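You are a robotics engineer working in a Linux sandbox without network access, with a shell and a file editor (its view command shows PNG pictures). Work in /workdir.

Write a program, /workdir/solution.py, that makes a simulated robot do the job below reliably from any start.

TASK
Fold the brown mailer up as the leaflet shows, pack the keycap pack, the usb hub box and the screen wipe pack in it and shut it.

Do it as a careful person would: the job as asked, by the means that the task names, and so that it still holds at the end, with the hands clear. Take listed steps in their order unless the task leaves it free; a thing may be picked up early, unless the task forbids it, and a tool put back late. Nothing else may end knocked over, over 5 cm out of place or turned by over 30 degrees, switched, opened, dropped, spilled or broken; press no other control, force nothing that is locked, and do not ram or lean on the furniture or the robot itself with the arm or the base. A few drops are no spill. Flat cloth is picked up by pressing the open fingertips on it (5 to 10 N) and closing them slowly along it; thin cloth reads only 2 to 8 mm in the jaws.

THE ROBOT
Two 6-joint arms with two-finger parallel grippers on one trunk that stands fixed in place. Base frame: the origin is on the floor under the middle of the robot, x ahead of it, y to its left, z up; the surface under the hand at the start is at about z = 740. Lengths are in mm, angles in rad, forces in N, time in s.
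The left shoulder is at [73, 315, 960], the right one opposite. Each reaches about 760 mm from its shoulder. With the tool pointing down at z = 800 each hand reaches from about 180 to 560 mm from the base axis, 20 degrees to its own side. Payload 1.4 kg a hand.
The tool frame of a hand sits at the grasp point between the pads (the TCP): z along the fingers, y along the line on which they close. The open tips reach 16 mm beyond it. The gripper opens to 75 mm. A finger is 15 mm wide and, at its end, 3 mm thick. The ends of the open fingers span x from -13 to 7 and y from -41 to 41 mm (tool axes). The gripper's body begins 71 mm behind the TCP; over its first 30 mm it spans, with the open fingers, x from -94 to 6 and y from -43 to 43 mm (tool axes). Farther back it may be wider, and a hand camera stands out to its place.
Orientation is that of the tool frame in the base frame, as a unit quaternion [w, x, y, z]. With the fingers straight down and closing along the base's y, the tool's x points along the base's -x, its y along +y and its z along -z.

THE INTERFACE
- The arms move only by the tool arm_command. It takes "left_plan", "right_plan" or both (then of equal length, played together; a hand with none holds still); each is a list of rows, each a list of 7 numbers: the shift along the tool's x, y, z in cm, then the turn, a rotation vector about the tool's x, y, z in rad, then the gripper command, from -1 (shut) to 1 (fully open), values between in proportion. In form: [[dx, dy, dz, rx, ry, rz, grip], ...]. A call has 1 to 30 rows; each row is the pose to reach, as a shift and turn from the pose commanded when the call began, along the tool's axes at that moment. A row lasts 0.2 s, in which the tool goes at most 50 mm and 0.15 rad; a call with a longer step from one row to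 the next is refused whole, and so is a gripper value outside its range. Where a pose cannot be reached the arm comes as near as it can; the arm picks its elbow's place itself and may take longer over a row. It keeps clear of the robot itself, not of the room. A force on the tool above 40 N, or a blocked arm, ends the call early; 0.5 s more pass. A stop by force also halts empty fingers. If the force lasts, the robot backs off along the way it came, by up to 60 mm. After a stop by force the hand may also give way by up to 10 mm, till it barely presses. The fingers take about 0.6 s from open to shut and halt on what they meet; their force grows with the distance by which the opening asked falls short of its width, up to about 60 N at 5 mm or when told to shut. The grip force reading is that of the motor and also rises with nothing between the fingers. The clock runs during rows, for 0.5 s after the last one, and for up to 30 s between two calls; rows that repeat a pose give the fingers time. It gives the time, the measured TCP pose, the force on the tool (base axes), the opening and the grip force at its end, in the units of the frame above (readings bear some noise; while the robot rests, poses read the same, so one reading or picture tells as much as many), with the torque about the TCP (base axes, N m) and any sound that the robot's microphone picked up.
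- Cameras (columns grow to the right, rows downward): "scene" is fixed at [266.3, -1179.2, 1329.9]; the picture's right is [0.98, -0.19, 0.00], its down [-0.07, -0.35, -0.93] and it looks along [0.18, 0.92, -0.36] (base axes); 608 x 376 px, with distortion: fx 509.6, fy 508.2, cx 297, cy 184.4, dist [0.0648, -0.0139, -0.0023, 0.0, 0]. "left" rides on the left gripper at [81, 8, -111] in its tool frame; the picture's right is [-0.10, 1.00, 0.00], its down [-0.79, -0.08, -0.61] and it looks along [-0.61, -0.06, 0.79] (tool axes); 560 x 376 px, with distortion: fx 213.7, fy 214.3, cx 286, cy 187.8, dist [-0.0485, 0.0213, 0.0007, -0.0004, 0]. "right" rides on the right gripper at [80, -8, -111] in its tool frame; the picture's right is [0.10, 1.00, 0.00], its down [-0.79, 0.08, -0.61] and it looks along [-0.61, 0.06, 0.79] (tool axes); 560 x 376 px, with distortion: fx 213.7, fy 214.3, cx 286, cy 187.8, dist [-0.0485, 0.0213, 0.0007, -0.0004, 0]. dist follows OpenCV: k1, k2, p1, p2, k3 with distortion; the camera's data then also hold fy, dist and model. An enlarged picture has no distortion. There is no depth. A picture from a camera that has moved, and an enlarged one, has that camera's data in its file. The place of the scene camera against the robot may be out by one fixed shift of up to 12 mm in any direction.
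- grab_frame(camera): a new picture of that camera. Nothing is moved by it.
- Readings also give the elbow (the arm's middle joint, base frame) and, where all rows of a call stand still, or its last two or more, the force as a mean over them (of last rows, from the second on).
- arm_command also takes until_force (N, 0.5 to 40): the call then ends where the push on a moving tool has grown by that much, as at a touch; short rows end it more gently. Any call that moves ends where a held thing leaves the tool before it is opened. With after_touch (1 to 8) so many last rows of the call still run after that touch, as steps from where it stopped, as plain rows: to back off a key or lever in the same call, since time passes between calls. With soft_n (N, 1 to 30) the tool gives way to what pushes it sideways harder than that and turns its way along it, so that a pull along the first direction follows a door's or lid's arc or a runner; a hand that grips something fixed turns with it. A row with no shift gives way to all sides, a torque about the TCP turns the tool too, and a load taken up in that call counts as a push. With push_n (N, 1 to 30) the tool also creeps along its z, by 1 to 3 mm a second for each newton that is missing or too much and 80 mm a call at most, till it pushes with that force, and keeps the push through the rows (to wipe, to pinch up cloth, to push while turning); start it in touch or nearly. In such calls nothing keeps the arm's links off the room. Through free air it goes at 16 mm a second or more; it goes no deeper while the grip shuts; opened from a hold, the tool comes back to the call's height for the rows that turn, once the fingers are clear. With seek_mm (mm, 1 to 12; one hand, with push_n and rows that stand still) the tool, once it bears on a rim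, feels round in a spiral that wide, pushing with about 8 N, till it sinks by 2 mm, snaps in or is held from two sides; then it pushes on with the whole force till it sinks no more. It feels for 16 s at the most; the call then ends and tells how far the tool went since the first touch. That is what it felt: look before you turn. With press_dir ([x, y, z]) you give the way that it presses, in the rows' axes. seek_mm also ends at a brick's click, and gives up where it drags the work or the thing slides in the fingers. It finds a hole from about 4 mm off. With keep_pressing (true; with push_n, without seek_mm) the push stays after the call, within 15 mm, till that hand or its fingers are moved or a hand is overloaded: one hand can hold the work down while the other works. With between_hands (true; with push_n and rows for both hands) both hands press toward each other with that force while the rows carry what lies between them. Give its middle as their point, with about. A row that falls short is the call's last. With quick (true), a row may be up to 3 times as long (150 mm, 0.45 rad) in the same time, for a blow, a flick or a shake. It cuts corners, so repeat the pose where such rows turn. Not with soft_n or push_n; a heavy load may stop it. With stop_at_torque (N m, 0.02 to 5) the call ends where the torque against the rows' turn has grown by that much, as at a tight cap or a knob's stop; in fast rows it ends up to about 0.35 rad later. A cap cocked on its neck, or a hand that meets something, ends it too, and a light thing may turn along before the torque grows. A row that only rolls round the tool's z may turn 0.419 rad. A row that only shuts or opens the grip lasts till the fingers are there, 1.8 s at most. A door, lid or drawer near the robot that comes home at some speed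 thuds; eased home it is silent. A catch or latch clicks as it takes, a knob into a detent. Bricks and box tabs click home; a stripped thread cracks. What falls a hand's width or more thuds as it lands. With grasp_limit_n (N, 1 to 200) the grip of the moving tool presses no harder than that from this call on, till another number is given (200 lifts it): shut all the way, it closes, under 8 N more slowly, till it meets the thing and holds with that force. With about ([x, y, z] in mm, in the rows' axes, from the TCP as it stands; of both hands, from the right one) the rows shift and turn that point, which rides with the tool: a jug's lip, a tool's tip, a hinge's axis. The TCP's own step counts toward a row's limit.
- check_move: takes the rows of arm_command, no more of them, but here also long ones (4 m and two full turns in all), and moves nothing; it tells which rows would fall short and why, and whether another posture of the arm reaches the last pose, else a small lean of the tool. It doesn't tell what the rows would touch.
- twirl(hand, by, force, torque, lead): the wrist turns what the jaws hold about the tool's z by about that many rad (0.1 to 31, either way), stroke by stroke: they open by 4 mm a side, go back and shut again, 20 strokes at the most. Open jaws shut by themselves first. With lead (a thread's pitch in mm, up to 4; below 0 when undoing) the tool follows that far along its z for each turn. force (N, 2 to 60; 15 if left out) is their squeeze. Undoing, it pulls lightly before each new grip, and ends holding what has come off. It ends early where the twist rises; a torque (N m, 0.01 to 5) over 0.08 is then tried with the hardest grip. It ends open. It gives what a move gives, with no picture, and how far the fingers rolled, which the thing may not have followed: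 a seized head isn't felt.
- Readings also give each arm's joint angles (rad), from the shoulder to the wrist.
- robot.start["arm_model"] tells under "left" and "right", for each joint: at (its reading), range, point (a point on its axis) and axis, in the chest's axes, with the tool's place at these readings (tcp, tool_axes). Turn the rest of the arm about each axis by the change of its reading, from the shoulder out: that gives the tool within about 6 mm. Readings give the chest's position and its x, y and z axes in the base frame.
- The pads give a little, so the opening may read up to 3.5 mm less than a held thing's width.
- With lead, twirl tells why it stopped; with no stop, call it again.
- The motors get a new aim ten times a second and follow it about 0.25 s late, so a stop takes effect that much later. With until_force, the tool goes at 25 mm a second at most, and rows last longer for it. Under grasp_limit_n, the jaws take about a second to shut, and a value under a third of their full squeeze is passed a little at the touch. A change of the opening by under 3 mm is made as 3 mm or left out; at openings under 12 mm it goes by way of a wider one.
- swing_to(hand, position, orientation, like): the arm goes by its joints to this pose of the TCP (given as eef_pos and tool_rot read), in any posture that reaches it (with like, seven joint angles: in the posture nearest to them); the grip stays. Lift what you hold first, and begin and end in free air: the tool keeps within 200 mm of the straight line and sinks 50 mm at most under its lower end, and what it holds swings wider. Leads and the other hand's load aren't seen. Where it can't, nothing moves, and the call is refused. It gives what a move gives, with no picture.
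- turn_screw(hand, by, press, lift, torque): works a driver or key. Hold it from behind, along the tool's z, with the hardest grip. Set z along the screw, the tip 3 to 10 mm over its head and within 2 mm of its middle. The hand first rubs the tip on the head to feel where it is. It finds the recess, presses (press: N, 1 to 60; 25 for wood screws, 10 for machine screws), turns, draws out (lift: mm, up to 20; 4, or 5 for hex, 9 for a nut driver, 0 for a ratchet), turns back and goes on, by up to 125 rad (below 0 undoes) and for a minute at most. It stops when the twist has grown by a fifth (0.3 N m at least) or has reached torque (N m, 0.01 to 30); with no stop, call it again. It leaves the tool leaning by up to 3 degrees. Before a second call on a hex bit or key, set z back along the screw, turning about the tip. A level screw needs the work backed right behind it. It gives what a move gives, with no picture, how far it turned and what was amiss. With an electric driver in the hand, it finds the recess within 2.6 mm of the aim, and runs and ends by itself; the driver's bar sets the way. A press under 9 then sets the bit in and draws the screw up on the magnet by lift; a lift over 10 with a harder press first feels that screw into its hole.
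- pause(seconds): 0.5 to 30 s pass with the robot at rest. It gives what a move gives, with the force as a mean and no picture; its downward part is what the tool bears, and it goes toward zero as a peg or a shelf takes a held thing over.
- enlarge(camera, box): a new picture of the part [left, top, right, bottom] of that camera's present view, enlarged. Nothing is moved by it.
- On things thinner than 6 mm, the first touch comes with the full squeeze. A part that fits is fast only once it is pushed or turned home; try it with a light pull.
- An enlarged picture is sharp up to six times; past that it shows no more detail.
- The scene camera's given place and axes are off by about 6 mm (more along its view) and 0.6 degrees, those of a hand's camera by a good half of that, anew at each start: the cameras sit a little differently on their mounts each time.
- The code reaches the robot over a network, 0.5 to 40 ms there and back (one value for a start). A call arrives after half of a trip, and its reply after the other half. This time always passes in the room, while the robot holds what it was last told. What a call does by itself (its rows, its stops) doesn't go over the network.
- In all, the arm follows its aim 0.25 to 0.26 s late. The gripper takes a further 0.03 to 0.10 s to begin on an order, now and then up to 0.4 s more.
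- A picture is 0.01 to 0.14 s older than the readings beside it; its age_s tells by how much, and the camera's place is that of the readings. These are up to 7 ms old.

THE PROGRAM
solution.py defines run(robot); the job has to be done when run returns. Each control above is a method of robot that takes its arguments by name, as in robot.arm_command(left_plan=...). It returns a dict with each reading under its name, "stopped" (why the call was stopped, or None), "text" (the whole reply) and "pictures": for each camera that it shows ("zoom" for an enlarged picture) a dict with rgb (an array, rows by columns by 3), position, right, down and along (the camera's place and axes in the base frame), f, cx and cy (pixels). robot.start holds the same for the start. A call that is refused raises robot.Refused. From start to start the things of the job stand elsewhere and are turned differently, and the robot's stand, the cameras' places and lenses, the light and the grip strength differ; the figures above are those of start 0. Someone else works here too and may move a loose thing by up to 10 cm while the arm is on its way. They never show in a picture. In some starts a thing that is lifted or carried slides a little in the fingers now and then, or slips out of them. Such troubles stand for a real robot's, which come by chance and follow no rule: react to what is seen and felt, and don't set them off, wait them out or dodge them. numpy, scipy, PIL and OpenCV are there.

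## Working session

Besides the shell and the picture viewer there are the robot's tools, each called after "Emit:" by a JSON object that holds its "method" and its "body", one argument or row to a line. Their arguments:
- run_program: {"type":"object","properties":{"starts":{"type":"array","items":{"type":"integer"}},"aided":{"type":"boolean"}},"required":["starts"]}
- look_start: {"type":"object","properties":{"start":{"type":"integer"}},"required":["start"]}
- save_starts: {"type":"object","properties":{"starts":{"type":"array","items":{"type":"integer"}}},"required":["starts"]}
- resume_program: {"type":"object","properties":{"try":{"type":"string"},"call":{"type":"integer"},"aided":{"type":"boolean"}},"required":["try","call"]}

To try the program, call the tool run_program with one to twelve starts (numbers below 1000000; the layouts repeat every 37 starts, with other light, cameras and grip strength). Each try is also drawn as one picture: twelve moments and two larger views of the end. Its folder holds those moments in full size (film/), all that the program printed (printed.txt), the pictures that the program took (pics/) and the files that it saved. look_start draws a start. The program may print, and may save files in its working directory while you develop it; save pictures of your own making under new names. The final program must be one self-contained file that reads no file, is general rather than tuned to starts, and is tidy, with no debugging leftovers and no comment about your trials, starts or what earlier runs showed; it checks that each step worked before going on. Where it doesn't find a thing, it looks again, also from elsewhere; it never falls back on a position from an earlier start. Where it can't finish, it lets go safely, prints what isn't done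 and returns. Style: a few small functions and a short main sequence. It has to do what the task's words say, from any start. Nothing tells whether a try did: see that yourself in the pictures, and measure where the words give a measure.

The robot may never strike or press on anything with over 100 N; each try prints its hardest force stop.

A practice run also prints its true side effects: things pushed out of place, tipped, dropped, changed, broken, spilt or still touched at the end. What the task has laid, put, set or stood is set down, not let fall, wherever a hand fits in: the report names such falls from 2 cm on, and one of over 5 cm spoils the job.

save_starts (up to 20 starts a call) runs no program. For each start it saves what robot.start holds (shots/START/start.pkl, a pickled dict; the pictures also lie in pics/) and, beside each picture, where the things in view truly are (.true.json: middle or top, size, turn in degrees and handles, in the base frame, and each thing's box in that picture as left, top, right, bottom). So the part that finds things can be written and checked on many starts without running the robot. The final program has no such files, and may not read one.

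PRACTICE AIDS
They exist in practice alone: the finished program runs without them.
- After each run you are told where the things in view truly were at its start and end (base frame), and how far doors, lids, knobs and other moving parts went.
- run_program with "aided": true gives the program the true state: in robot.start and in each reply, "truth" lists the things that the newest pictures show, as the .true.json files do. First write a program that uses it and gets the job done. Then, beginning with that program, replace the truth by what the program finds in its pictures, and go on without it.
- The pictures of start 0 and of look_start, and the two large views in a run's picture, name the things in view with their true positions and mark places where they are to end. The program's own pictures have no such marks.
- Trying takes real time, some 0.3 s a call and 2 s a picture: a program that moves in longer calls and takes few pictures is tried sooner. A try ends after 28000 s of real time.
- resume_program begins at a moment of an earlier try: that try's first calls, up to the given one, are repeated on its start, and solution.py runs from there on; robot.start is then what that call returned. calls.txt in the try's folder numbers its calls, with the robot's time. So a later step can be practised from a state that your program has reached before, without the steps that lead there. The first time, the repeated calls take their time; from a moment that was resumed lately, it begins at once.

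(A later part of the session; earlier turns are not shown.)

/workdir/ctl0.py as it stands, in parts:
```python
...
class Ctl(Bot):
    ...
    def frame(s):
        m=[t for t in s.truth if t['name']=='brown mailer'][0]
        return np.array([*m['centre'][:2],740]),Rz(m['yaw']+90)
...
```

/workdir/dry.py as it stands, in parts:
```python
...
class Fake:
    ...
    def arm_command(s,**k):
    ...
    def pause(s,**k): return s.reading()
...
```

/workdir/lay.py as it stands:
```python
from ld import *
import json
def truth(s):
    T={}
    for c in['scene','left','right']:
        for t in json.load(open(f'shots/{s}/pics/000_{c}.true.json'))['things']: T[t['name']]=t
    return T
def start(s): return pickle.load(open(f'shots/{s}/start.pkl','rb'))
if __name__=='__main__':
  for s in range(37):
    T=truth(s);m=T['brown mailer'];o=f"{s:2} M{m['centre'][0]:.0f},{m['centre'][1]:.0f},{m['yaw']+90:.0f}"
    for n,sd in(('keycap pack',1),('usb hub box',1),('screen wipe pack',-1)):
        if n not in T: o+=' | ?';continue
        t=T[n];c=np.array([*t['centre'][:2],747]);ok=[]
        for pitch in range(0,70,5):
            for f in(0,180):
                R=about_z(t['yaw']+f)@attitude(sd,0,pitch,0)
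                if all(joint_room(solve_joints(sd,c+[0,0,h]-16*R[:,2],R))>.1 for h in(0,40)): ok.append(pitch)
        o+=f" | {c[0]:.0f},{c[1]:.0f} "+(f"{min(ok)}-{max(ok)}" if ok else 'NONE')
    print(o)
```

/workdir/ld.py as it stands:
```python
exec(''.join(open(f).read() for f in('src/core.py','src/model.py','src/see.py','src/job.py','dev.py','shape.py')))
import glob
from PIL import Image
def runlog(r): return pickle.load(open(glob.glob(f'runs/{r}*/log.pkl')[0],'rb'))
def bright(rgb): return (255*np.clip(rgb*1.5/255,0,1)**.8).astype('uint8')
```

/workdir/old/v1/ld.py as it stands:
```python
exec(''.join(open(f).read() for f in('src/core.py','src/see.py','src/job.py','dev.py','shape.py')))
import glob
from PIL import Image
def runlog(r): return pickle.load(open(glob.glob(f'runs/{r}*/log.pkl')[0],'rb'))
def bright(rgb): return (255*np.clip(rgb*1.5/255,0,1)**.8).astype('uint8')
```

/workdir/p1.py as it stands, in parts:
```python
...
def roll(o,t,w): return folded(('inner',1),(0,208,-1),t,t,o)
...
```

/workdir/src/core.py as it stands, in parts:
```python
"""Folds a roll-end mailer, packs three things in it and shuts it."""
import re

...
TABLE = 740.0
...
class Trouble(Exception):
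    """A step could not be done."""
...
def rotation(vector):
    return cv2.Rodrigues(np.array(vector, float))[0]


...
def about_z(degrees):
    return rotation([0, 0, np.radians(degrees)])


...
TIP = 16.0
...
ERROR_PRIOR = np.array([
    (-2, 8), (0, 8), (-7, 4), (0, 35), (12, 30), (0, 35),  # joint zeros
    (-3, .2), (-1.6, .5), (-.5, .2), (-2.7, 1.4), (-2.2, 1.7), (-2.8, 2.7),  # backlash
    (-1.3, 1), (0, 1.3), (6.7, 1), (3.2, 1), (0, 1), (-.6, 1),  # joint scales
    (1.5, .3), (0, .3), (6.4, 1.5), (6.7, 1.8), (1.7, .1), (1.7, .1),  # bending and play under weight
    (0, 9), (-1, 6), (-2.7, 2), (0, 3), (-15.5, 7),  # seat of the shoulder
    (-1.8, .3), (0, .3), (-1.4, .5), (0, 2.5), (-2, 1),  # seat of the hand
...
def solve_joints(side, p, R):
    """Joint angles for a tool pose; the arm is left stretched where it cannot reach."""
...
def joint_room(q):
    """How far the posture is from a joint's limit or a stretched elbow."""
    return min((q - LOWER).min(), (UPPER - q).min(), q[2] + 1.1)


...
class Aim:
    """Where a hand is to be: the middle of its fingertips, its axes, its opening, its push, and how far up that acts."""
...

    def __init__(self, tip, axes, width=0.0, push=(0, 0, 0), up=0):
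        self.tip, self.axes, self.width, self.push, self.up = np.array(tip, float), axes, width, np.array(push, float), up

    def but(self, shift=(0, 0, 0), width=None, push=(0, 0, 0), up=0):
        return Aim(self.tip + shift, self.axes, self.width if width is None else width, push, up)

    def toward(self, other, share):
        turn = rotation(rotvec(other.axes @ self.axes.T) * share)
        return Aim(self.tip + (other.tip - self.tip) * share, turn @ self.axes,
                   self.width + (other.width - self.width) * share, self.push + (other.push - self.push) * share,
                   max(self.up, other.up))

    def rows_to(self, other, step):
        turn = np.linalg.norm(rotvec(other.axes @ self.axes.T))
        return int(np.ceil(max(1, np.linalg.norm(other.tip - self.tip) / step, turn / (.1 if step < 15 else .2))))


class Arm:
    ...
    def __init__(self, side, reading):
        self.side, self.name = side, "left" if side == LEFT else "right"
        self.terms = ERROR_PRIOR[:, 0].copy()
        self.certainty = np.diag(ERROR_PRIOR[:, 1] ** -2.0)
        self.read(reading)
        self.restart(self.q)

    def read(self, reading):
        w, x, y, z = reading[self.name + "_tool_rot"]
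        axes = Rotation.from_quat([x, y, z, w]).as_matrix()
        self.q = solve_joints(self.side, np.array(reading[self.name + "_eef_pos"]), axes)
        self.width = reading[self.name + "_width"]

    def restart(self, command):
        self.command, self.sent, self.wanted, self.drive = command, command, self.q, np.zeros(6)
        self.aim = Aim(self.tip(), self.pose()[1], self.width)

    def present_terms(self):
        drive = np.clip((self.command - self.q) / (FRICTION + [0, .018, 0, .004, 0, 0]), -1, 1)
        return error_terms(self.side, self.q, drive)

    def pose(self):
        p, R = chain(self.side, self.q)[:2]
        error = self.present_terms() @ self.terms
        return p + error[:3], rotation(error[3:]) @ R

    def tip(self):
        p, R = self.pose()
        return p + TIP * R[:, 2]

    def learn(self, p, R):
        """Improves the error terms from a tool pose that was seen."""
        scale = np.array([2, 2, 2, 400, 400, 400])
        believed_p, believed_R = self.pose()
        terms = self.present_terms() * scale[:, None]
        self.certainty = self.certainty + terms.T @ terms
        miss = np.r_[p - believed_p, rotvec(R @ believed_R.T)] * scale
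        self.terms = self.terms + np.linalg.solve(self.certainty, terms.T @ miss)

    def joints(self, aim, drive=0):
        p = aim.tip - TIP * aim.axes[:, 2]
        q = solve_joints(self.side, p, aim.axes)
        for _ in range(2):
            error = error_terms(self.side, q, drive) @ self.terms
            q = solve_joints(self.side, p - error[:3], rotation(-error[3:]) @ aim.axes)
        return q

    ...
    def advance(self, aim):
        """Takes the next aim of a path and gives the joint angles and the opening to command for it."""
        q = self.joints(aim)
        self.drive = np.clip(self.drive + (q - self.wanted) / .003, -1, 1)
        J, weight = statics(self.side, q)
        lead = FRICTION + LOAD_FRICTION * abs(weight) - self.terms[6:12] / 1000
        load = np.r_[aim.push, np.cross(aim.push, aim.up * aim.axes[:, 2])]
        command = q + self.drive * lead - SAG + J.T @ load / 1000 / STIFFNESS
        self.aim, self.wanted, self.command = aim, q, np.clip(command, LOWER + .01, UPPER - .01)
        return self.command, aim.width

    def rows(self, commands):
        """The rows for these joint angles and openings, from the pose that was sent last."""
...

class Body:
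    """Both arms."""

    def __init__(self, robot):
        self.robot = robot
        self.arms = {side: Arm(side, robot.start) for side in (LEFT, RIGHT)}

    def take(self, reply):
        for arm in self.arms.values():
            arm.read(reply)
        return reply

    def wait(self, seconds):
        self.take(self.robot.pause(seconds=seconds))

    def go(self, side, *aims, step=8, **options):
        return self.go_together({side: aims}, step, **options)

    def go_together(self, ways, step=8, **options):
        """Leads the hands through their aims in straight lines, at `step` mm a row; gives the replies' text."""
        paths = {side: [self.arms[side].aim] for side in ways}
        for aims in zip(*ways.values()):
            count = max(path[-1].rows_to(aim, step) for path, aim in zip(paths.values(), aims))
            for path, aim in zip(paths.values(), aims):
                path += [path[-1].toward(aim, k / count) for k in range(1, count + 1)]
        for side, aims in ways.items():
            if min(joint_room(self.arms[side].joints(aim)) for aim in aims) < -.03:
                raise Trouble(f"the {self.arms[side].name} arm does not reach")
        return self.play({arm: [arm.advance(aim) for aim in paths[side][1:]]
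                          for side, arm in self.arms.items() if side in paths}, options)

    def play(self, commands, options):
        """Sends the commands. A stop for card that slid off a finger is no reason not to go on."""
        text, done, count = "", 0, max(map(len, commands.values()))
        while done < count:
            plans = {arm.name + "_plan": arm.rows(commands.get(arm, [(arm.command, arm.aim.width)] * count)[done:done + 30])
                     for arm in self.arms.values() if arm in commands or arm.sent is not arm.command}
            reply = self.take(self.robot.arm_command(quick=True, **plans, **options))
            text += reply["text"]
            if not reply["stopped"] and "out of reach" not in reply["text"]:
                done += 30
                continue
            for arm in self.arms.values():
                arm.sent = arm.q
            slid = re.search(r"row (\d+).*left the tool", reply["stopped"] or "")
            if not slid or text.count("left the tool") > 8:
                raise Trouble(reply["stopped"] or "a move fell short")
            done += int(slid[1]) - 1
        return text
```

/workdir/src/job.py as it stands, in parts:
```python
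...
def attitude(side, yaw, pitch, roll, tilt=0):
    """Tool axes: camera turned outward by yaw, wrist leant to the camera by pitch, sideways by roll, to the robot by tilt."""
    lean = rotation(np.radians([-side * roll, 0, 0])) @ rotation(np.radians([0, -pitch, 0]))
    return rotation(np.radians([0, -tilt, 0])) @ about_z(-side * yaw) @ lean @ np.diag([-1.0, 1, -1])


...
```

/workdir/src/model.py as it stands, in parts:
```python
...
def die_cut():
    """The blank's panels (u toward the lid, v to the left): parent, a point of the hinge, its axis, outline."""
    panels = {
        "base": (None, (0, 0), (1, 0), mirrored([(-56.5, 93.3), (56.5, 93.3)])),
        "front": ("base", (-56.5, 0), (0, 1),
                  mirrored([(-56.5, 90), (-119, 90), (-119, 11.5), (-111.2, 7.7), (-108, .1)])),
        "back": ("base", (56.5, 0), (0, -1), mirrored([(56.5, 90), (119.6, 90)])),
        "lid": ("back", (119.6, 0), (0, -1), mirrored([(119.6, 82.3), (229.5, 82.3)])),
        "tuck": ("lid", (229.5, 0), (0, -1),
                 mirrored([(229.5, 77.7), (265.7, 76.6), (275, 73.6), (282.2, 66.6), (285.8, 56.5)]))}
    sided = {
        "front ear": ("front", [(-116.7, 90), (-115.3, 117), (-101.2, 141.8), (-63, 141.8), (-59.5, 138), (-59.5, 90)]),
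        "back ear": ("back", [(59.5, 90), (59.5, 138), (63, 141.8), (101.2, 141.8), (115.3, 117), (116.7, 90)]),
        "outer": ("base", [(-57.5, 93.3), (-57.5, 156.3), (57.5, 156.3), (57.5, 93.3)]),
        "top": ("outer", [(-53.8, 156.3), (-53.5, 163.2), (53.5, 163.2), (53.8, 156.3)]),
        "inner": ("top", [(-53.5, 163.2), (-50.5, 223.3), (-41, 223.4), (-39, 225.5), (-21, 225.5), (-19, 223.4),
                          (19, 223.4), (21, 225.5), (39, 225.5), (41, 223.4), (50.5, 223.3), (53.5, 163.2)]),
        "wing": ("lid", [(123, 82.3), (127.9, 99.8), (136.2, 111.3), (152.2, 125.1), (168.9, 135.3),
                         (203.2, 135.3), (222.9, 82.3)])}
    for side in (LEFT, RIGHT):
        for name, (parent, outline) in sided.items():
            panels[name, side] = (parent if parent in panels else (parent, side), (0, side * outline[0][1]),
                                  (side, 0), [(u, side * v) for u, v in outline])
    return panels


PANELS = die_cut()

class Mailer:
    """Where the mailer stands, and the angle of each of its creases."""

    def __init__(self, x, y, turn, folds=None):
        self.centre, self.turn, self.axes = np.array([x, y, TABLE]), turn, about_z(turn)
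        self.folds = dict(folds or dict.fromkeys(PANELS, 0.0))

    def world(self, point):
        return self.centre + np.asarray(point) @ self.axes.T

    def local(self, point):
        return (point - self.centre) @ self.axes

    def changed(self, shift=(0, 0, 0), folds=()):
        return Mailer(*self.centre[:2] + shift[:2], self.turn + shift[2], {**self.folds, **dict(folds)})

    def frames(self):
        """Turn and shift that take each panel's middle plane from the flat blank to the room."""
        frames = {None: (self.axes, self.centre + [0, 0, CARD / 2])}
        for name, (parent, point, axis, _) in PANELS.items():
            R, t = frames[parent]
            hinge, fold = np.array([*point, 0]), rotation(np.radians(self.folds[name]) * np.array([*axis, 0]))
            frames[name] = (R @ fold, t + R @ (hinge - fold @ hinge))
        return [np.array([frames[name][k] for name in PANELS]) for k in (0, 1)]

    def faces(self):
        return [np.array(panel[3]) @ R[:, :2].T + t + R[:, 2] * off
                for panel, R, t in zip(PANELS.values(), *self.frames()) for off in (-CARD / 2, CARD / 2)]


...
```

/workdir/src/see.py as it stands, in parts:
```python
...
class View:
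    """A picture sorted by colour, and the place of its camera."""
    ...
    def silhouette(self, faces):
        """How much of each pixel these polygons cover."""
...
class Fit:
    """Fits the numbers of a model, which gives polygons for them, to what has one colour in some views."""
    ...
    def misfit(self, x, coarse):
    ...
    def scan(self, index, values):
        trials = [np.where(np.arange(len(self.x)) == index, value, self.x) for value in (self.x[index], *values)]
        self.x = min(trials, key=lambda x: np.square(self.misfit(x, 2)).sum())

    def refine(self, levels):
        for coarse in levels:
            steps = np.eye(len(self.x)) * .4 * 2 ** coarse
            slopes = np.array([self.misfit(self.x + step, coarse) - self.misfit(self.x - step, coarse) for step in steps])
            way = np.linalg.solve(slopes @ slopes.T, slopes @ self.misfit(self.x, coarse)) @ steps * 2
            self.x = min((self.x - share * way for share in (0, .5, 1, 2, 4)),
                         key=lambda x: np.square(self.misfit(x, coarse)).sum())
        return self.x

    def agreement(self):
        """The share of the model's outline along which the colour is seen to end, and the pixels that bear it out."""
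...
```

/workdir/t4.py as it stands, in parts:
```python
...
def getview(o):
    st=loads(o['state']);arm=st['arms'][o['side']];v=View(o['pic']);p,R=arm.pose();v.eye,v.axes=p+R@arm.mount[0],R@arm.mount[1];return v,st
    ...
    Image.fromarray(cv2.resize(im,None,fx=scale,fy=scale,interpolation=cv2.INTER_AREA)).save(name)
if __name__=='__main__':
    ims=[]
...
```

View /workdir/v/m.png

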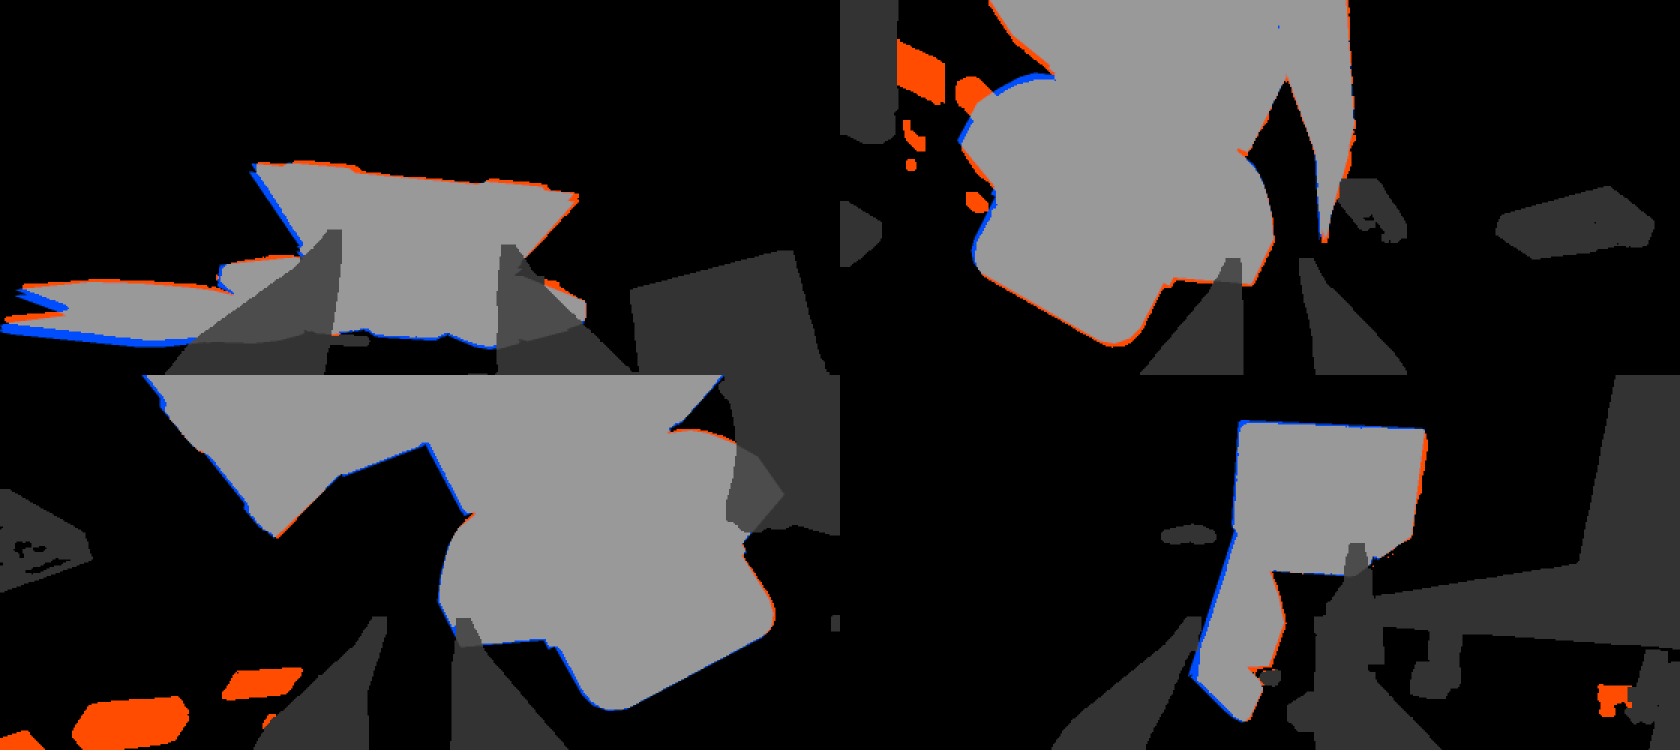

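```bash
cd /workdir && cat > fisher.py <<'EOF'
from t4 import *
import copy
def F(**k):
    d=dict.fromkeys(PANELS,0.);M=dict(fe='front ear',be='back ear',o='outer',t='top',i='inner',w='wing')
    for n,a in k.items():
        if n in PANELS: d[n]=a
        elif n in M: d[M[n],1]=d[M[n],-1]=a
        else: d[M[n[1:]],1 if n[0]=='l' else -1]=a
    return d
V0,st=getview([o for o in D if (o['run'],o['n'])==('029',113)][0])
G=np.zeros((376,560),np.uint8);cv2.fillPoly(G,[np.array([(286,150),(215,250),(205,290),(140,295),(140,376),(430,376),(430,295),(367,290),(357,250)])],1);KN=np.float32(1-G)
def synth(m,s,pt,an):
    R=m.axes@attitude(s,*an);p=m.world(np.array(pt)*[1,s,1])-TIP*R[:,2];v=copy.copy(V0);mo=st['arms'][s].mount;v.eye,v.axes=p+R@mo[0],R@mo[1]
    return v,min(joint_room(solve_joints(s,p+d,R)) for d in([0,0,0],[40,-10,0],[-10,10,0]))
def info(m,looks,free):
    def im(v,mm):
        i=v.silhouette(mm.faces())*KN
        for _ in range(2): i=cv2.pyrDown(i)*1.4
        return i.ravel()
    n=3+len(free);H=np.diag(np.r_[6,6,3,[15]*len(free)]**-2.);rm=9
    for lk in looks:
        v,r=synth(m,*lk);rm=min(r,rm);J=[]
        x0=np.r_[0,0,0,[m.folds[k] for k in free]];mod=lambda x:m.changed(x[:3],zip(free,x[3:]))
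        for e in np.eye(n): J.append((im(v,mod(x0+e))-im(v,mod(x0-e)))/2)
        for e in np.eye(6):
            a=[]
            for sg in(1,-1): w=copy.copy(v);w.eye=v.eye+sg*e[:3];w.axes=rotation(sg*e[3:]*.004)@v.axes;a.append(im(w,m))
            J.append((a[0]-a[1])/2)
        J=np.array(J,float);A=J@J.T*2;A[n:,n:]+=np.eye(6);H+=A[:n,:n]-A[:n,n:]@np.linalg.solve(A[n:,n:],A[n:,:n])
    return np.sqrt(np.diag(np.linalg.inv(H))),round(rm,2)
box=dict(front=90,back=90,fe=90,be=90,o=90,t=90,i=90)
ST=[(F(back=20,front=20),['back','lid','front']),(F(back=85,front=85),['back','lid','front']),(F(back=85,front=85,fe=80,be=80),['back','lid','front',('front ear',1),('back ear',1)]),(F(**box,lid=-15,tuck=60,w=90),['lid','tuck',('wing',1),('wing',-1)]),(F(**box,lid=88,tuck=90,w=90),['lid'])]
if __name__=='__main__':
    for pt,an in [((0,130,240),(80,30,0)),((-30,150,200),(75,35,0)),((0,190,190),(90,55,0)),((-60,130,200),(50,35,0)),((-70,90,200),(30,30,0)),((-60,140,150),(55,30,0)),((-60,170,130),(75,40,0))]:
        print(pt,an)
        for f,free in ST: print('  ',*info(Mailer(365,0,0,f),[(1,pt,an)],free),info(Mailer(365,0,0,f),[(1,pt,an),(-1,pt,an)],free)[0])
EOF
python3 fisher.py
```

```text
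(0, 130, 240) (80, 30, 0)
   [1.6 1.3 0.3 1.5 1.9 2.4] 0.43 [1.1 0.9 0.2 1.  1.3 1.6]
   [1.7 1.5 0.3 1.  1.1 1. ] 0.43 [1.2 0.9 0.2 0.6 0.7 0.7]
   [ 1.7  1.4  0.3  0.8  1.1  0.8 15.  15. ] 0.43 [ 1.1  0.9  0.2  0.5  0.7  0.6 15.  14.6]
   [ 1.7  1.5  0.5  0.8 15.  15.  15. ] 0.43 [ 1.1  0.9  0.3  0.5  3.   8.9 15. ]
   [ 1.6  1.5  0.4 15. ] 0.43 [ 1.1  1.   0.3 15. ]
(-30, 150, 200) (75, 35, 0)
   [1.6 1.3 0.3 1.3 1.7 2.2] 0.7 [1.  0.9 0.2 1.  1.2 1.6]
   [1.6 1.4 0.4 0.9 1.1 1. ] 0.7 [1.1 0.9 0.2 0.6 0.8 0.7]
   [ 1.6  1.5  0.4  0.9  1.3  1.  15.  15. ] 0.7 [ 1.1  0.9  0.3  0.6  0.8  0.6 15.  15. ]
   [ 1.5  1.5  0.5  0.8  1.6 15.   9.9] 0.7 [1.1 1.  0.3 0.5 1.1 9.  9.9]
   [ 1.6  1.4  0.5 14.8] 0.7 [1.1 1.1 0.3 5.1]
(0, 190, 190) (90, 55, 0)
   [1.6 1.3 0.3 1.1 1.3 1.4] 0.35 [1.1 1.  0.2 0.7 0.8 1.1]
   [1.7 1.7 0.3 1.  1.1 1.1] 0.35 [1.  1.  0.2 0.7 0.8 0.9]
   [ 1.7  1.6  0.4  0.8  1.   1.1 15.  15. ] 0.35 [ 0.9  0.9  0.2  0.6  0.7  0.7 11.8  4.4]
   [ 1.7  1.4  0.4  0.6  1.5 13.4 12.3] 0.35 [ 1.   0.9  0.3  0.4  1.1  4.2 10.6]
   [1.7 1.8 0.5 2.1] 0.35 [1.  1.1 0.3 1.5]
(-60, 130, 200) (50, 35, 0)
   [1.6 1.4 0.3 1.5 2.1 1.4] 0.76 [1.1 0.9 0.2 1.  1.3 1. ]
   [ 1.5  1.4  0.3  1.2  1.6 14.8] 0.76 [ 1.   0.9  0.2  0.8  1.1 11.2]
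   [ 1.5  1.5  0.3  1.3  1.9 15.  15.  15. ] 0.76 [ 1.   0.9  0.2  0.9  1.3 15.  15.   3.7]
   [ 1.5  1.4  0.5  1.   2.6 15.   3.9] 0.76 [1.  1.  0.3 0.7 1.9 3.6 3.7]
   [ 1.6  1.4  0.5 15. ] 0.76 [ 1.1  1.   0.3 15. ]
(-70, 90, 200) (30, 30, 0)
   [1.4 1.4 0.3 1.6 2.3 1. ] 0.85 [1.  1.  0.2 1.  1.5 0.7]
   [ 1.3  1.4  0.3  1.1  2.  15. ] 0.85 [ 0.9  0.9  0.2  0.7  1.2 15. ]
   [ 1.3  1.4  0.3  1.3  2.4 15.  15.  15. ] 0.85 [ 0.9  0.9  0.2  0.9  1.5 15.  15.   5.9]
   [ 1.5  1.6  0.4  1.5  4.9 15.   2.4] 0.85 [1.  1.  0.3 1.1 2.6 1.9 2.2]
   [ 1.5  1.6  0.4 15. ] 0.85 [ 1.   1.1  0.3 15. ]
(-60, 140, 150) (55, 30, 0)
   [1.4 1.2 0.3 1.4 1.8 1. ] 0.68 [0.9 0.8 0.2 0.9 1.2 0.7]
   [1.3 1.2 0.3 1.1 1.6 3.9] 0.68 [0.9 0.9 0.2 0.8 1.  3. ]
   [ 1.3  1.3  0.3  1.6  2.1  5.3 15.  15. ] 0.68 [ 0.9  0.9  0.2  1.   1.3  5.  15.   7.7]
   [ 1.7  1.6  0.6  1.2  9.  15.  15. ] 0.68 [ 1.1  1.   0.4  0.7  2.3 15.  15. ]
   [ 1.7  1.7  0.5 13.8] 0.68 [1.1 1.2 0.4 6.7]
(-60, 170, 130) (75, 40, 0)
   [1.5 1.3 0.3 0.9 1.1 1.3] 0.58 [0.9 0.8 0.2 0.7 0.8 0.8]
   [1.5 1.3 0.3 0.9 1.2 2.3] 0.58 [0.9 0.8 0.2 0.6 0.8 1.8]
   [ 1.5  1.3  0.3  1.1  1.5  2.1 15.  15. ] 0.58 [ 0.9  0.8  0.2  0.7  0.9  1.7 15.  15. ]
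   [ 1.8  1.9  0.6  0.9  2.1 15.  15. ] 0.58 [ 1.1  1.   0.4  0.5  1.3 12.9 15. ]
   [ 1.9  2.   0.6 14.4] 0.58 [ 1.1  1.3  0.4 14.4]
```

```bash
cd /workdir && python3 - <<'EOF'
from lay import *
P=np.array([[start(s)[k+'_eef_pos'] for k in('left','right')] for s in range(37)]);print(P.min(0),P.max(0),(P[:,0,1]-P[:,1,1]).min())
print(np.array([start(s)['pictures']['scene']['position'] for s in range(37)]).round()[::4])
EOF
cat runs/028_start14/out.txt | head -90
```

```text
[[ 180.    21.5  948.1]
 [ 264.  -294.3  948.8]] [[ 360.5  608.5 1017.6]
 [ 366.7   50.  1022.5]] 199.2
[[  266. -1179.  1330.]
 [  -16. -1116.  1367.]
 [  231.  -958.  1172.]
 [  163.   -90.  1869.]
 [   45. -1222.  1305.]
 [  171.   867.  1134.]
 [   90.  1308.  1450.]
 [  170.  -940.  1224.]
 [  378. -1481.  1116.]
 [   41.  -892.  1142.]]
#14 L[18 150 69]e[-2 0 -1]w75 R[-113 -122 70]e[-3 -2 0]w40 M[0 0 1]0/0
in #18 L[11 12 0]e[-9 2 -6]w0 R[-99 -40 5]e[2 2 2]w36
up2 #19 R[-98 -40 5]e[3 2 1]w36
up8 #20 R[-97 -40 10]e[3 2 0]w37 F=5
up15 #21 R[-96 -39 16]e[3 3 -1]w37 F=11
up25 #22 R[-94 -40 25]e[2 2 -2]w37 M[0 -1 1]0/0 F=21
up35 #23 R[-91 -40 30]e[0 2 -5]w37 F=26
up45 #24 R[-87 -41 36]e[-3 1 -6]w37 F=35
up55 #25 R[-83 -41 40]e[-7 1 -9]w36 F=40
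rel #26 L[11 12 1]e[-9 2 -5]w0 R[-84 -40 59]e[-3 2 2]w36 F=15
A25 #29 R[-93 -41 20]e[1 1 3]w36 F=22
A45 #30 R[-86 -41 34]e[-4 1 -2]w36 F=37
A65 #31 R[-73 -41 48]e[-8 1 -1]w36 F=54
A85 #32 R[-55 -41 54]e[-10 1 -1]w36 F=73
A105 #33 R[-35 -41 53]e[-8 1 -1]w36 F=94
A125 #34 R[-16 -41 48]e[-4 1 0]w36 F=123
rel #35 R[-71 -42 47]e[1 0 0]w36 F=62
A125 #42 R[-12 -43 49]e[-1 -1 0]w36 F=127
dwelt #43 R[-11 -43 48]e[0 -1 0]w36 F=128
rel #44 L[11 11 1]e[-9 1 -5]w0 R[-71 -42 48]e[1 0 1]w36 F=76
A138 #51 R[-4 -45 44]e[-1 -3 2]w36 F=139 lfe=-6 rfe=-6
dwelt #52 R[-3 -45 42]e[0 -3 0]w36 F=141 lfe=-12 rfe=-12
rel #53 R[-65 -41 51]e[2 1 1]w36 F=84
A146 #60 R[-2 -45 40]e[-3 -3 3]w36 F=144 lfe=-17 rfe=-17
dwelt #62 R[0 -44 38]e[-2 -2 1]w36 F=147 lfe=-28 rfe=-28
rel #63 R[-59 -40 55]e[4 2 4]w36 F=88 lfe=-14 rfe=-14
== mark front call 65 t=125
look #68 L[122 136 81]e[2 6 1]w69 R[-23 -120 99]e[-3 0 -1]w0 M[0 -1 2]0/0 F=88 rfe=-14
in #73 L[192 85 8]e[6 1 6]w70 R[-6 -43 4]e[-6 -3 -2]w0 M[0 0 1]-0/0 F=88 rfe=-14
up10 #74 L[183 82 36]e[2 -1 -3]w70 B=7 F=88 lw=4 Lid=6 rfe=-14
up20 #75 L[170 83 70]e[3 -1 -1]w70 B=17 F=88 lw=7 Lid=13 rfe=-14
up30 #76 L[157 83 90]e[5 -1 -1]w70 B=26 F=88 lw=8 Lid=13 rfe=-14
up40 #77 L[139 83 109]e[4 -1 0]w70 B=37 F=88 lw=8 Lid=13 rfe=-14
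up45 #78 L[129 83 117]e[5 -1 0]w70 B=42 F=88 lw=8 Lid=13 rfe=-14
up50 #79 L[118 84 123]e[5 -1 0]w70 B=47 F=88 lw=8 Lid=13 rfe=-14
up55 #80 L[106 84 130]e[4 -1 2]w70 B=52 F=88 lw=8 Lid=13 rfe=-14
lift #81 L[107 93 139]e[0 2 -2]w69 B=13 F=88 lfe=-14 rfe=-14
up82 #83 L[47 101 142]e[8 3 4]w70 B=77 F=88 lw=6 Lid=9 rfe=-13
rest #84 L[163 90 77]e[2 3 0]w70 B=32 F=88 rfe=-13
hold #88 L[161 89 77]e[0 2 0]w69 R[-5 -179 7]e[-5 -1 1]w70 M[-2 -2 2]1/0 B=32 F=88 rfe=-13
top125 #90 L[-26 93 75]e[6 3 -2]w70 R[-5 -180 6]e[-5 -2 0]w70 B=122 F=88 lfe=-13 lw=3 Lid=5 rfe=-13
rel #91 L[105 94 121]e[0 0 -2]w69 R[-5 -179 6]e[-5 -1 0]w70 B=59 F=88 rfe=-13
top125 #92 L[-30 93 74]e[2 4 -3]w70 R[-5 -180 6]e[-5 -2 0]w70 B=125 F=88 lfe=-13 lw=2 Lid=3 rfe=-13
dwelt #93 B=126 F=88 lfe=-13 lw=2 Lid=3 rfe=-13
rel #94 L[104 93 123]e[-1 -1 0]w69 B=70 F=88 rfe=-13
top138 #95 L[-47 89 64]e[1 0 2]w70 M[-2 -2 1]1/0 B=137 F=81 lbe=-2 lfe=-14 lw=2 Lid=8 rbe=-2 rfe=-13
dwelt #96 L[-49 89 62]e[0 -1 0]w70 M[-2 -2 2]1/0 B=139 F=81 lbe=-6 lfe=-13 lw=2 Lid=7 rbe=-6 rfe=-13
rel #97 L[87 95 130]e[-1 -1 0]w69 B=81 F=82 rfe=-13
top146 #98 L[-47 89 57]e[9 -1 6]w70 M[-2 -2 1]1/0 B=140 F=81 lbe=-5 lfe=-12 lw=2 Lid=10 rbe=-5 rfe=-13
dwelt #99 L[-50 88 53]e[6 -1 2]w70 B=143 F=81 lbe=-16 lfe=-12 lw=2 rbe=-16 rfe=-13
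rel #100 L[77 97 132]e[-1 0 0]w69 M[-2 -2 2]1/0 B=84 F=86 lbe=-5 rbe=-5 rfe=-13
top152 #101 L[-48 87 50]e[14 -3 7]w70 M[-2 -2 1]1/0 B=142 F=83 lbe=-11 lfe=-10 lw=2 Lid=12 rbe=-11 rfe=-13
dwelt #102 L[-51 87 46]e[11 -3 3]w70 B=147 F=83 lbe=-24 lfe=-10 lw=2 Lid=9 rbe=-24 rfe=-13
rel #103 L[66 98 133]e[-4 0 -1]w69 M[-2 -2 2]1/0 B=87 F=84 lbe=-11 rbe=-11 rfe=-13
later #105 L[67 111 165]e[-1 1 0]w69 B=87 F=84 lbe=-11 rbe=-11 rfe=-13
== mark back call 105 t=285
```

```bash
cd /workdir && python3 - <<'EOF'
s=open('src/core.py').read()
s=s.replace('''    up = 0

    def __init__(self, tip''','''
    def __init__(self, tip''')
s=s.replace('''    (0, 9), (-1, 6), (-2.7, 2)''','''    (0, 12), (-1, 10), (-2.7, 2)''')
s=s.replace('''        self.aim = Aim(self.tip(), self.pose()[1], self.width)
''','''        self.aim, self.trim = Aim(self.tip(), self.pose()[1], self.width), np.zeros(3)
''')
a=s.index('    def learn(self');b=s.index('    def joints(self')
s=s[:a]+'''    def learn(self, miss, covariance, centre):
        """Improves the error terms from a shift and turn about `centre` by which the hand was seen to be off."""
        terms = self.present_terms()
        terms[:3] += np.cross(terms[3:].T, centre - self.pose()[0]).T
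        weighted = terms.T @ np.linalg.inv(covariance + np.diag([.6] * 3 + [.0025] * 3) ** 2)
        self.certainty = self.certainty + weighted @ terms
        self.terms = self.terms + np.linalg.solve(self.certainty, weighted @ miss)

'''+s[b:]
s=s.replace('''        q = self.joints(aim)
        self.drive''','''        q = self.joints(aim.but(self.trim))
        self.drive''')
a=s.index('class Body:')
s=s[:a]+'''class Body:
    """Both arms."""

    def __init__(self, robot, arms):
        self.robot, self.arms = robot, arms

    def take(self, reply):
        for arm in self.arms:
            arm.read(reply)
        return reply

    def wait(self, seconds):
        self.take(self.robot.pause(seconds=seconds))

    def go(self, ways, step=8, **options):
        """Leads each arm through its aims in straight lines, at `step` mm a row; gives the replies' text."""
        paths = {arm: [arm.aim] for arm in ways}
        for aims in zip(*ways.values()):
            count = max(path[-1].rows_to(aim, step) for path, aim in zip(paths.values(), aims))
            for (arm, path), aim in zip(paths.items(), aims):
                if joint_room(arm.joints(aim)) < -.05:
                    raise Trouble(f"the {arm.name} arm does not reach")
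                path += [path[-1].toward(aim, k / count) for k in range(1, count + 1)]
        return self.play({arm: [arm.advance(aim) for aim in path[1:]] for arm, path in paths.items()}, options)

    def travel(self, ways):
        """A quick move through free air."""
        for arm in ways:
            arm.trim = np.zeros(3)
        self.go(ways, 30)

    def follow(self, ways, step=6, most=12):
        """Like go, but after each aim makes up for what the hands fell short by, up to `most` mm."""
        for aims in zip(*ways.values()):
            self.go({arm: [aim] for arm, aim in zip(ways, aims)}, step)
            for arm in ways:
                arm.trim = np.clip(arm.trim + .7 * (arm.aim.tip - arm.tip()), np.negative(most), most)

    def play(self, commands, options):
        """Sends the commands. A stop for card that slid off a finger is no reason not to go on."""
        text, done, count = "", 0, max(map(len, commands.values()))
        while done < count:
            plans = {arm.name + "_plan": arm.rows(commands.get(arm, [(arm.command, arm.aim.width)] * count)[done:done + 30])
                     for arm in self.arms if arm in commands or arm.sent is not arm.command}
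            reply = self.take(self.robot.arm_command(quick=True, **plans, **options))
            text += reply["text"]
            if not reply["stopped"] and "out of reach" not in reply["text"]:
                done += 30
                continue
            for arm in self.arms:
                arm.sent = arm.q
            slid = re.search(r"row (\\d+).*left the tool", reply["stopped"] or "")
            if not slid or text.count("left the tool") > 8 or any(arm.load for arm in commands):
                raise Trouble(reply["stopped"] or "a move fell short")
            done += int(slid[1]) - 1
        return text
'''
s=s.replace('''        self.terms = ERROR_PRIOR[:, 0].copy()''','''        self.terms, self.load = ERROR_PRIOR[:, 0].copy(), None''')
open('src/core.py','w').write(s)
s=open('src/model.py').read()
a=s.index('class Mailer:');b=s.index('    def frames(self)')
s=s[:a]+'''class Thing:
    """Something that stands on the table, with its own frame."""

    def __init__(self, x=0.0, y=0.0, turn=0.0):
        self.put(x, y, turn)

    def put(self, x, y, turn):
        self.place, self.centre, self.axes = np.array([x, y, turn], float), np.array([x, y, TABLE]), about_z(turn)

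    def moved(self, place, **changes):
        thing = copy.copy(self)
        thing.put(*place)
        vars(thing).update(changes)
        return thing

    def world(self, point):
        return self.centre + np.asarray(point) @ self.axes.T

    def local(self, point):
        return (point - self.centre) @ self.axes


class Pack(Thing):
    SIDES = np.array([np.roll([(end, -1, -1), (end, -1, 1), (end, 1, 1), (end, 1, -1)], k, 1)
                      for k in range(3) for end in (-1, 1)]) / 2

    def __init__(self, name, colour, *size):
        super().__init__()
        self.name, self.colour, self.size = name, colour, np.array(size, float)

    def faces(self):
        return self.world((self.SIDES + [0, 0, .5]) * self.size)


class Mailer(Thing):
    """The mailer, with the angle of each of its creases."""
    name, colour = "mailer", "brown"

    def __init__(self, *place):
        super().__init__(*place)
        self.folds = dict.fromkeys(PANELS, 0.0)

'''+s[b:]
open('src/model.py','w').write(s)
s=open('src/see.py').read()
s=s.replace('''            way = np.linalg.solve(slopes @ slopes.T, slopes @ self.misfit(self.x, coarse)) @ steps * 2
''','''            self.covariance = 4 * steps @ np.linalg.inv(slopes @ slopes.T) @ steps
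            way = np.linalg.solve(slopes @ slopes.T, slopes @ self.misfit(self.x, coarse)) @ steps * 2
''')
s+='''

def locate(thing, views):
    """The best fit of a thing to any patch of its colour that lies on the table, and how well that agrees."""
    best = (0, None)
    for view in views:
        _, _, stats, middles = cv2.connectedComponentsWithStats(np.uint8(view.masks[thing.colour]))
        for patch in 1 + np.argsort(-stats[1:, 4])[:3]:
            ray = view.axes @ np.r_[(middles[patch] - view.middle) / view.focal, 1]
            x, y, _ = view.eye + ray * (TABLE + 8 - view.eye[2]) / min(ray[2], -.01)
            area = view.silhouette(thing.moved((x, y, 0)).faces()).sum()
            if not (150 < x < 800 and abs(y) < 720 and .25 * area < stats[patch, 4] < 2.5 * area):
                continue
            fit = Fit([view], thing.colour, lambda place: thing.moved(place).faces(), (x, y, 0), (200, 200, 500))
            size = int(np.log2(area) / 2) - 2
            fit.refine([size] * 3)
            fit.scan(2, range(-90, 90, 12))
            fit.refine(np.repeat(range(size, 0, -1), 2))
            best = max(best, (fit.agreement(), fit.x), key=lambda each: each[0])
    return best
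'''
open('src/see.py','w').write(s)
EOF
echo > src/job.py
cat > t8.py <<'EOF'
from lay import *
import time
things=[Mailer(),Pack('keycap pack','yellow',70,45,18),Pack('usb hub box','green',90,40,18),Pack('screen wipe pack','blue',75,50,16)]
for s in range(37):
    T=truth(s);V=[View(p) for p in start(s)['pictures'].values()];o='';t0=time.time()
    for th in things:
        t=T.get(th.name) or T['brown mailer'];a,x=locate(th,V)
        if x is None: o+=' | none';continue
        e=x-[*t['centre'][:2],t['yaw']+90*(th.name=='mailer')];e[2]=(e[2]+90)%180-90;o+=f' | {a:.2f} {e.round().astype(int)}'
    print(s,o,round(time.time()-t0))
EOF
python3 t8.py
```

```text
Traceback (most recent call last):
  File "/workdir/t8.py", line 7, in <module>
    t=T.get(th.name) or T['brown mailer'];a,x=locate(th,V)
                                              ~~~~~~^^^^^^
  File "<string>", line 483, in locate
  File "<string>", line 319, in moved
NameError: name 'copy' is not defined. Did you forget to import 'copy'?
```

```bash
cd /workdir && sed -i 's/^import re$/import copy\nimport re\nfrom contextlib import contextmanager/' src/core.py && python3 t8.py
```

```text
0  | 0.96 [ -4 -22   0] | 0.83 [ -7 -77  -9] | 0.88 [  0 -58 -12] | 0.86 [-16 -36   0] 2
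1  | 0.96 [ -6 -24   0] | 0.89 [24 41 -1] | 0.90 [ -7 -19  -2] | 0.91 [12 18  0] 2
2  | 0.97 [ -3 -14  -2] | 0.83 [-12   1   7] | 0.89 [-19 -14   4] | 0.90 [-11 -21   2] 2
3  | 0.97 [-13   4  -3] | 0.86 [ -2 -14  -2] | 0.83 [-15  24   2] | 0.89 [8 6 3] 2
4  | 0.96 [7 9 0] | 0.88 [12 30 -2] | 0.87 [20 31 -1] | 0.87 [-13   8  -3] 3
5  | 0.97 [-19   7   1] | 0.89 [ -4 -18  -1] | 0.85 [17 48  1] | 0.83 [-4 28  3] 2
6  | 0.97 [-16  23   0] | 0.87 [-25  17   4] | 0.82 [-21 -13   4] | 0.89 [-13  11   4] 2
7  | 0.97 [ 7 -9  0] | 0.87 [15 -9 -3] | 0.85 [  8 -17  -3] | 0.91 [-11  -5  -5] 2
8  | 0.98 [-5 -8 -2] | 0.91 [ 7 -9 -1] | 0.77 [-1 33 -2] | 0.91 [-26  37  -7] 2
9  | 0.98 [ 0  4 -1] | 0.88 [ 1 -1 -1] | 0.88 [ 2 -3 -1] | 0.92 [-11  10   0] 2
10  | 0.97 [ 1 -7  0] | 0.88 [ 5 -9 -4] | 0.87 [-1  1  0] | 0.91 [-23 -50  -2] 2
11  | 0.96 [12  6  0] | 0.84 [-10  41   4] | 0.89 [-19  23   5] | 0.79 [13  2  1] 2
12  | 0.86 [ 2 24 -1] | 0.91 [  9 -22   1] | 0.85 [  9 -18   0] | 0.90 [-6 23 -2] 2
13  | 0.94 [-26 -14   1] | 0.90 [-18 -10   0] | 0.88 [-20  67   8] | 0.92 [19 26  4] 2
14  | 0.97 [-10   4   0] | 0.89 [ -7 -44  -5] | 0.80 [-12 -38  -5] | 0.88 [-9 -2  4] 2
15  | 0.86 [-15  -8   1] | 0.93 [-19 -10   0] | 0.93 [-11 -30   1] | 0.88 [ 15 -36   4] 2
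16  | 0.96 [ 12 -14   0] | 0.90 [-1  7 -1] | 0.42 [-17 -47 -73] | 0.92 [10  4  0] 2
17  | 0.97 [ -2 -11  -1] | 0.89 [ -1 -11  -1] | 0.89 [ 9 11 -2] | 0.93 [-15   7  -1] 2
18  | 0.98 [  3 -14  -1] | 0.90 [-8 -6  5] | 0.89 [-12  -1   5] | 0.90 [  6 -26   1] 2
19  | 0.95 [25 35  0] | 0.87 [  9 -17  -3] | 0.88 [ -5 -40  -6] | 0.90 [-21 -16  -2] 2
20  | 0.97 [ 5 -9  0] | 0.89 [ 9 -6  1] | 0.90 [ 6 -3  1] | 0.85 [-12  15   2] 2
21  | 0.96 [18 26  0] | 0.86 [ -4 -11   1] | 0.89 [-10   0   0] | 0.91 [-16   0   0] 2
22  | 0.96 [ 2 22 -1] | 0.92 [-6 15  0] | 0.91 [-5  2  1] | 0.89 [-3 12  3] 2
23  | 0.98 [ 6 -9  1] | 0.85 [10 44  1] | 0.90 [  3 -14  -2] | 0.91 [11 19  1] 3
24  | 0.98 [-2 -1  0] | 0.92 [-16  12   1] | 0.90 [-7 -3  1] | 0.93 [ 1 -3  1] 3
25  | 0.97 [-5  0 -1] | 0.89 [ -7 -16   2] | 0.86 [20 12 -1] | 0.93 [ 5 10 -2] 2
26  | 0.98 [ -6 -13  -1] | 0.89 [ -5 -18  -1] | 0.88 [-11 -24  -3] | 0.91 [ -4 -24  -1] 2
27  | 0.97 [-3  5  1] | 0.85 [-18 -28  -3] | 0.76 [-1  7  3] | 0.90 [-1 -1  0] 2
28  | 0.97 [-7 14  1] | 0.76 [-6 18  3] | 0.91 [-14  16   2] | 0.87 [-2 11  2] 2
29  | 0.97 [-5 -8  0] | 0.84 [-44 -56   5] | 0.88 [-31 -39   5] | 0.90 [ 11 -25   4] 2
30  | 0.98 [-5 -2  0] | 0.92 [-4 -1  2] | 0.70 [ -7 -13  -4] | 0.89 [-4 -7  1] 2
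31  | 0.97 [-5 12 -1] | 0.90 [-1 10 -2] | 0.88 [-1  1 -6] | 0.94 [11 10  3] 2
32  | 0.98 [ 2 -7 -1] | 0.84 [ 8 -3  2] | 0.84 [-12  37   3] | 0.79 [ 3 35  3] 2
33  | 0.98 [13  4  3] | 0.87 [ 5 11  2] | 0.90 [-4  1  4] | 0.91 [-10  28  -1] 2
34  | 0.98 [ 0 -5  0] | 0.89 [ -1 -10   1] | 0.85 [ -6 -20  -8] | 0.90 [ 5 13  1] 2
35  | 0.96 [-14  10   0] | 0.86 [  0 -21  -4] | 0.68 [-14  14  13] | 0.91 [-19  -4   0] 1
36  | 0.97 [-3 -9  0] | 0.92 [  3 -18  -1] | 0.93 [  2 -27   4] | 0.91 [0 0 3] 2
```

```bash
cd /workdir && cut -c1-170 runs/029_start14/out.txt | tail -22; cut -c1-170 runs/046_start14/out.txt | head -42; cut -c1-170 runs/048_start14/out.txt
```

```text
in #153 L[-14 205 5]e[-4 10 2]w56 B=75 F=90 lbe=63 lfe=68 rbe=63 rfe=68
up20 #154 L[-6 151 65]e[4 -27 3]w56 B=75 F=90 lbe=63 lfe=68 rbe=63 rfe=68
up40 #155 L[-10 127 88]e[0 -24 -4]w56 B=75 F=90 lbe=63 lfe=68 rbe=63 rfe=68
up50 #156 L[-12 111 94]e[-2 -22 -8]w56 B=75 F=90 lbe=63 lfe=68 rbe=63 rfe=68
lift #157 L[-10 189 71]e[0 0 -1]w56 R[-59 -56 46]e[-2 -1 1]w2 B=75 F=90 lbe=63 lfe=68 rbe=63 rfe=68
STOPPED 159 stopped in row 3 (left hand): the force on the tool passed its limit at 58 N (the readings are from after the stop); the commanded pose is now the measured on
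    S.body=b;test(b)
             ~~~~^^^
  File "solution.py", line 583, in test
    S.st('ears',cam(-1));wall(b,1)
                         ~~~~^^^^^
  File "solution.py", line 572, in wall
    b.go(s,P(r,0,0,0,20),step=14);b.go(s,P(r,0,0),P(r,0,0,1.5));S.st('hook')
                                  ~~~~^^^^^^^^^^^^^^^^^^^^^^^^^
  File "solution.py", line 228, in go
    return self.go_together({side: aims}, step, **options)
           ~~~~~~~~~~~~~~~~^^^^^^^^^^^^^^^^^^^^^^^^^^^^^^^
  File "solution.py", line 247, in go_together
    raise Trouble(reply["stopped"] or "a move fell short")
sol.Trouble: stopped in row 3 (left hand): the force on the tool passed its limit at 58 N (the readings are from after the stop); the commanded pose is now the measured o

fail #160 L[-19 237 6]e[-9 17 21]w0 R[-58 -54 48]e[-1 1 3]w2 B=75 F=90 lfe=68 rbe=63 rfe=68
down #165 L[-9 206 7]e[-4 0 -1]w50f10 R[-59 -55 46]e[-2 0 1]w2 M[-2 1 2]0/0 B=87 F=90 lbe=80 lfe=89 rbe=63 rfe=68
in #166 L[-9 205 6]e[-4 6 -1]w50
slid #168 L[-7 155 53]e[-2 6 -3]w50 li=9 lo=13 lt=35
STOPPED 169 stopped in row 17 (left hand): the held thing left the tool; the commanded pose is now the measured one
up #170 L[2 79 88]e[-3 19 -7]w28 R[-59 -56 45]e[-2 -1 0]w2f27 M[-1 0 1]0/0 B=83 lbe=91 lfe=90 li=-4 lo=90 lt=18
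rest #172 L[6 152 143]e[1 0 1]w28 R[-59 -56 45]e[-2 -1 0]w2 M[-1 0 2]0/0 B=82 lbe=80 lfe=89 li=0 lo=47 lt=15
squeeze #181 L[13 87 16]e[-3 -1 -4]w16 R[-59 -55 46]e[-2 0 1]w2 M[-1 0 2]0/1 B=83 F=91 lbe=89 lfe=90 li=101 lo=90 lt=72
shut #182 L[12 88 15]e[-4 -2 -3]w13 M[-1 0 3]0/1 lbe=90 li=106 lt=69
press #183 L[13 90 13]e[-3 0 -2]w13f24 lt=70
open #184 L[14 89 13]e[-2 1 0]w18f27 R[-58 -55 46]e[-2 0 1]w2 M[-1 1 1]0/0 F=90 li=105 lt=71
shut #186 L[16 91 18]e[0 2 0]w9 R[-59 -55 45]e[-2 0 0]w2 M[-1 1 2]0/0 li=111 lt=69
press #187 L[14 91 14]e[-2 1 -1]w9f22 M[-1 1 1]0/0 li=101 lt=79
   ! 188 heard: click, click
open #188 L[13 87 11]e[-3 -1 -2]w18f25 R[-58 -55 45]e[-2 0 0]w2 M[-1 1 2]0/0 B=88 li=89 lt=91
done #190 L[17 84 41]e[1 -2 1]w30 R[-59 -55 45]e[-2 0 0]w2 lt=90
swap #194 L[3 92 38]e[3 2 0]w9 R[-40 -191 109]e[0 -1 -1]w30 M[-1 1 2]1/0 lt=91
back ear #196 L[6 91 38]e[4 2 0]w9 R[31 -61 39]e[2 -2 1]w0 M[0 0 2]0/0 rbe=143
rel #198 R[1 -144 49]e[-2 -2 -1]w0 M[1 0 1]0/0 rbe=85 rfe=52
front ear #200 R[-34 -63 34]e[-5 -3 -4]w0 rfe=149
rel #202 L[6 91 38]e[4 3 0]w9 R[-3 -144 48]e[0 -2 -2]w0 rfe=89
ears #204 R[-37 -189 112]e[3 1 2]w0 M[1 0 2]0/0
down #206 L[6 91 38]e[3 2 0]w9 R[-8 -211 8]e[-3 -4 0]w50f9
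in #207 R[-7 -206 8]e[-2 -7 0]w51 M[1 0 1]0/0
slid #209 L[7 100 39]e[4 11 1]w9 R[6 -176 58]e[11 -27 1]w51 M[4 11 1]3/0 lt=92 ri=9 rt=26
up #210 L[7 100 39]e[4 12 1]w9 R[-2 -59 89]e[-7 2 -6]w30 M[4 12 1]3/0 rfe=88
rest #212 R[3 -151 142]e[-2 1 -1]w30 ri=0
squeeze #221 L[7 100 38]e[4 12 0]w9 R[13 -91 17]e[-3 -3 -3]w16 rbe=82 rfe=81 rt=29
shut #222 L[6 97 39]e[4 8 1]w9 R[16 -88 20]e[0 2 2]w3 M[5 7 2]3/0 rbe=83 rfe=83
press #223 L[6 96 39]e[3 8 1]w9 R[14 -91 12]e[-2 -1 -3]w4f22 M[5 7 1]3/0 B=91 lt=91
open #224 R[13 -85 9]e[-3 2 -4]w18f26 F=91 rfe=84
shut #226 L[6 96 39]e[3 7 1]w9 R[14 -89 20]e[-2 1 2]w3 F=89 rfe=83
press #227 R[13 -90 12]e[-3 0 -3]w3f23 F=90 rfe=84
open #228 R[13 -85 10]e[-3 3 -3]w18f26 F=91 rbe=84 rfe=85
shut #230 L[5 96 39]e[3 7 1]w9 R[15 -86 19]e[-1 3 1]w3 M[4 8 1]3/0 F=90 rbe=85 rfe=86
press #231 L[6 96 39]e[3 7 1]w9 R[15 -88 15]e[-1 2 0]w3f21 M[4 8 2]3/0
open #232 L[5 96 39]e[3 7 1]w9 R[12 -87 9]e[-4 1 -4]w18f26 M[4 8 1]3/0 F=91
done #234 R[15 -87 38]e[-1 -1 -2]w30 F=90
end #236 L[4 94 39]e[1 5 1]w9 R[1 -87 38]e[1 2 0]w2 M[2 5 2]2/0 rfe=88
#232 L[-61 52 43]e[-5 -3 -2]w2 R[14 -91 19]e[-2 -3 -3]w14 M[-2 -4 2]-1/0 B=88 F=90 lfe=90 li=89 lo=90 lt=90 rbe=90 rfe=90 ri=106 ro=90 rt=69
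      w11 [89.7, 77.2, 102.0] 0.2 10.5 [ 18.2 -89.7  24.8] [3.4, 4.5, -4.5]
   ! 234 heard: click, click
      f4 [89.7, 80.8, 98.7] 0.1 10.8 [ 17.7 -90.4  15.8] [-0.9, 0.6, 7.2]
done #236 L[-59 55 43]e[-4 -3 -2]w2 R[16 -86 41]e[0 -1 1]w30 M[0 0 2]-0/0 B=89 ri=98 rt=81
== mark walls call 236 t=564
```

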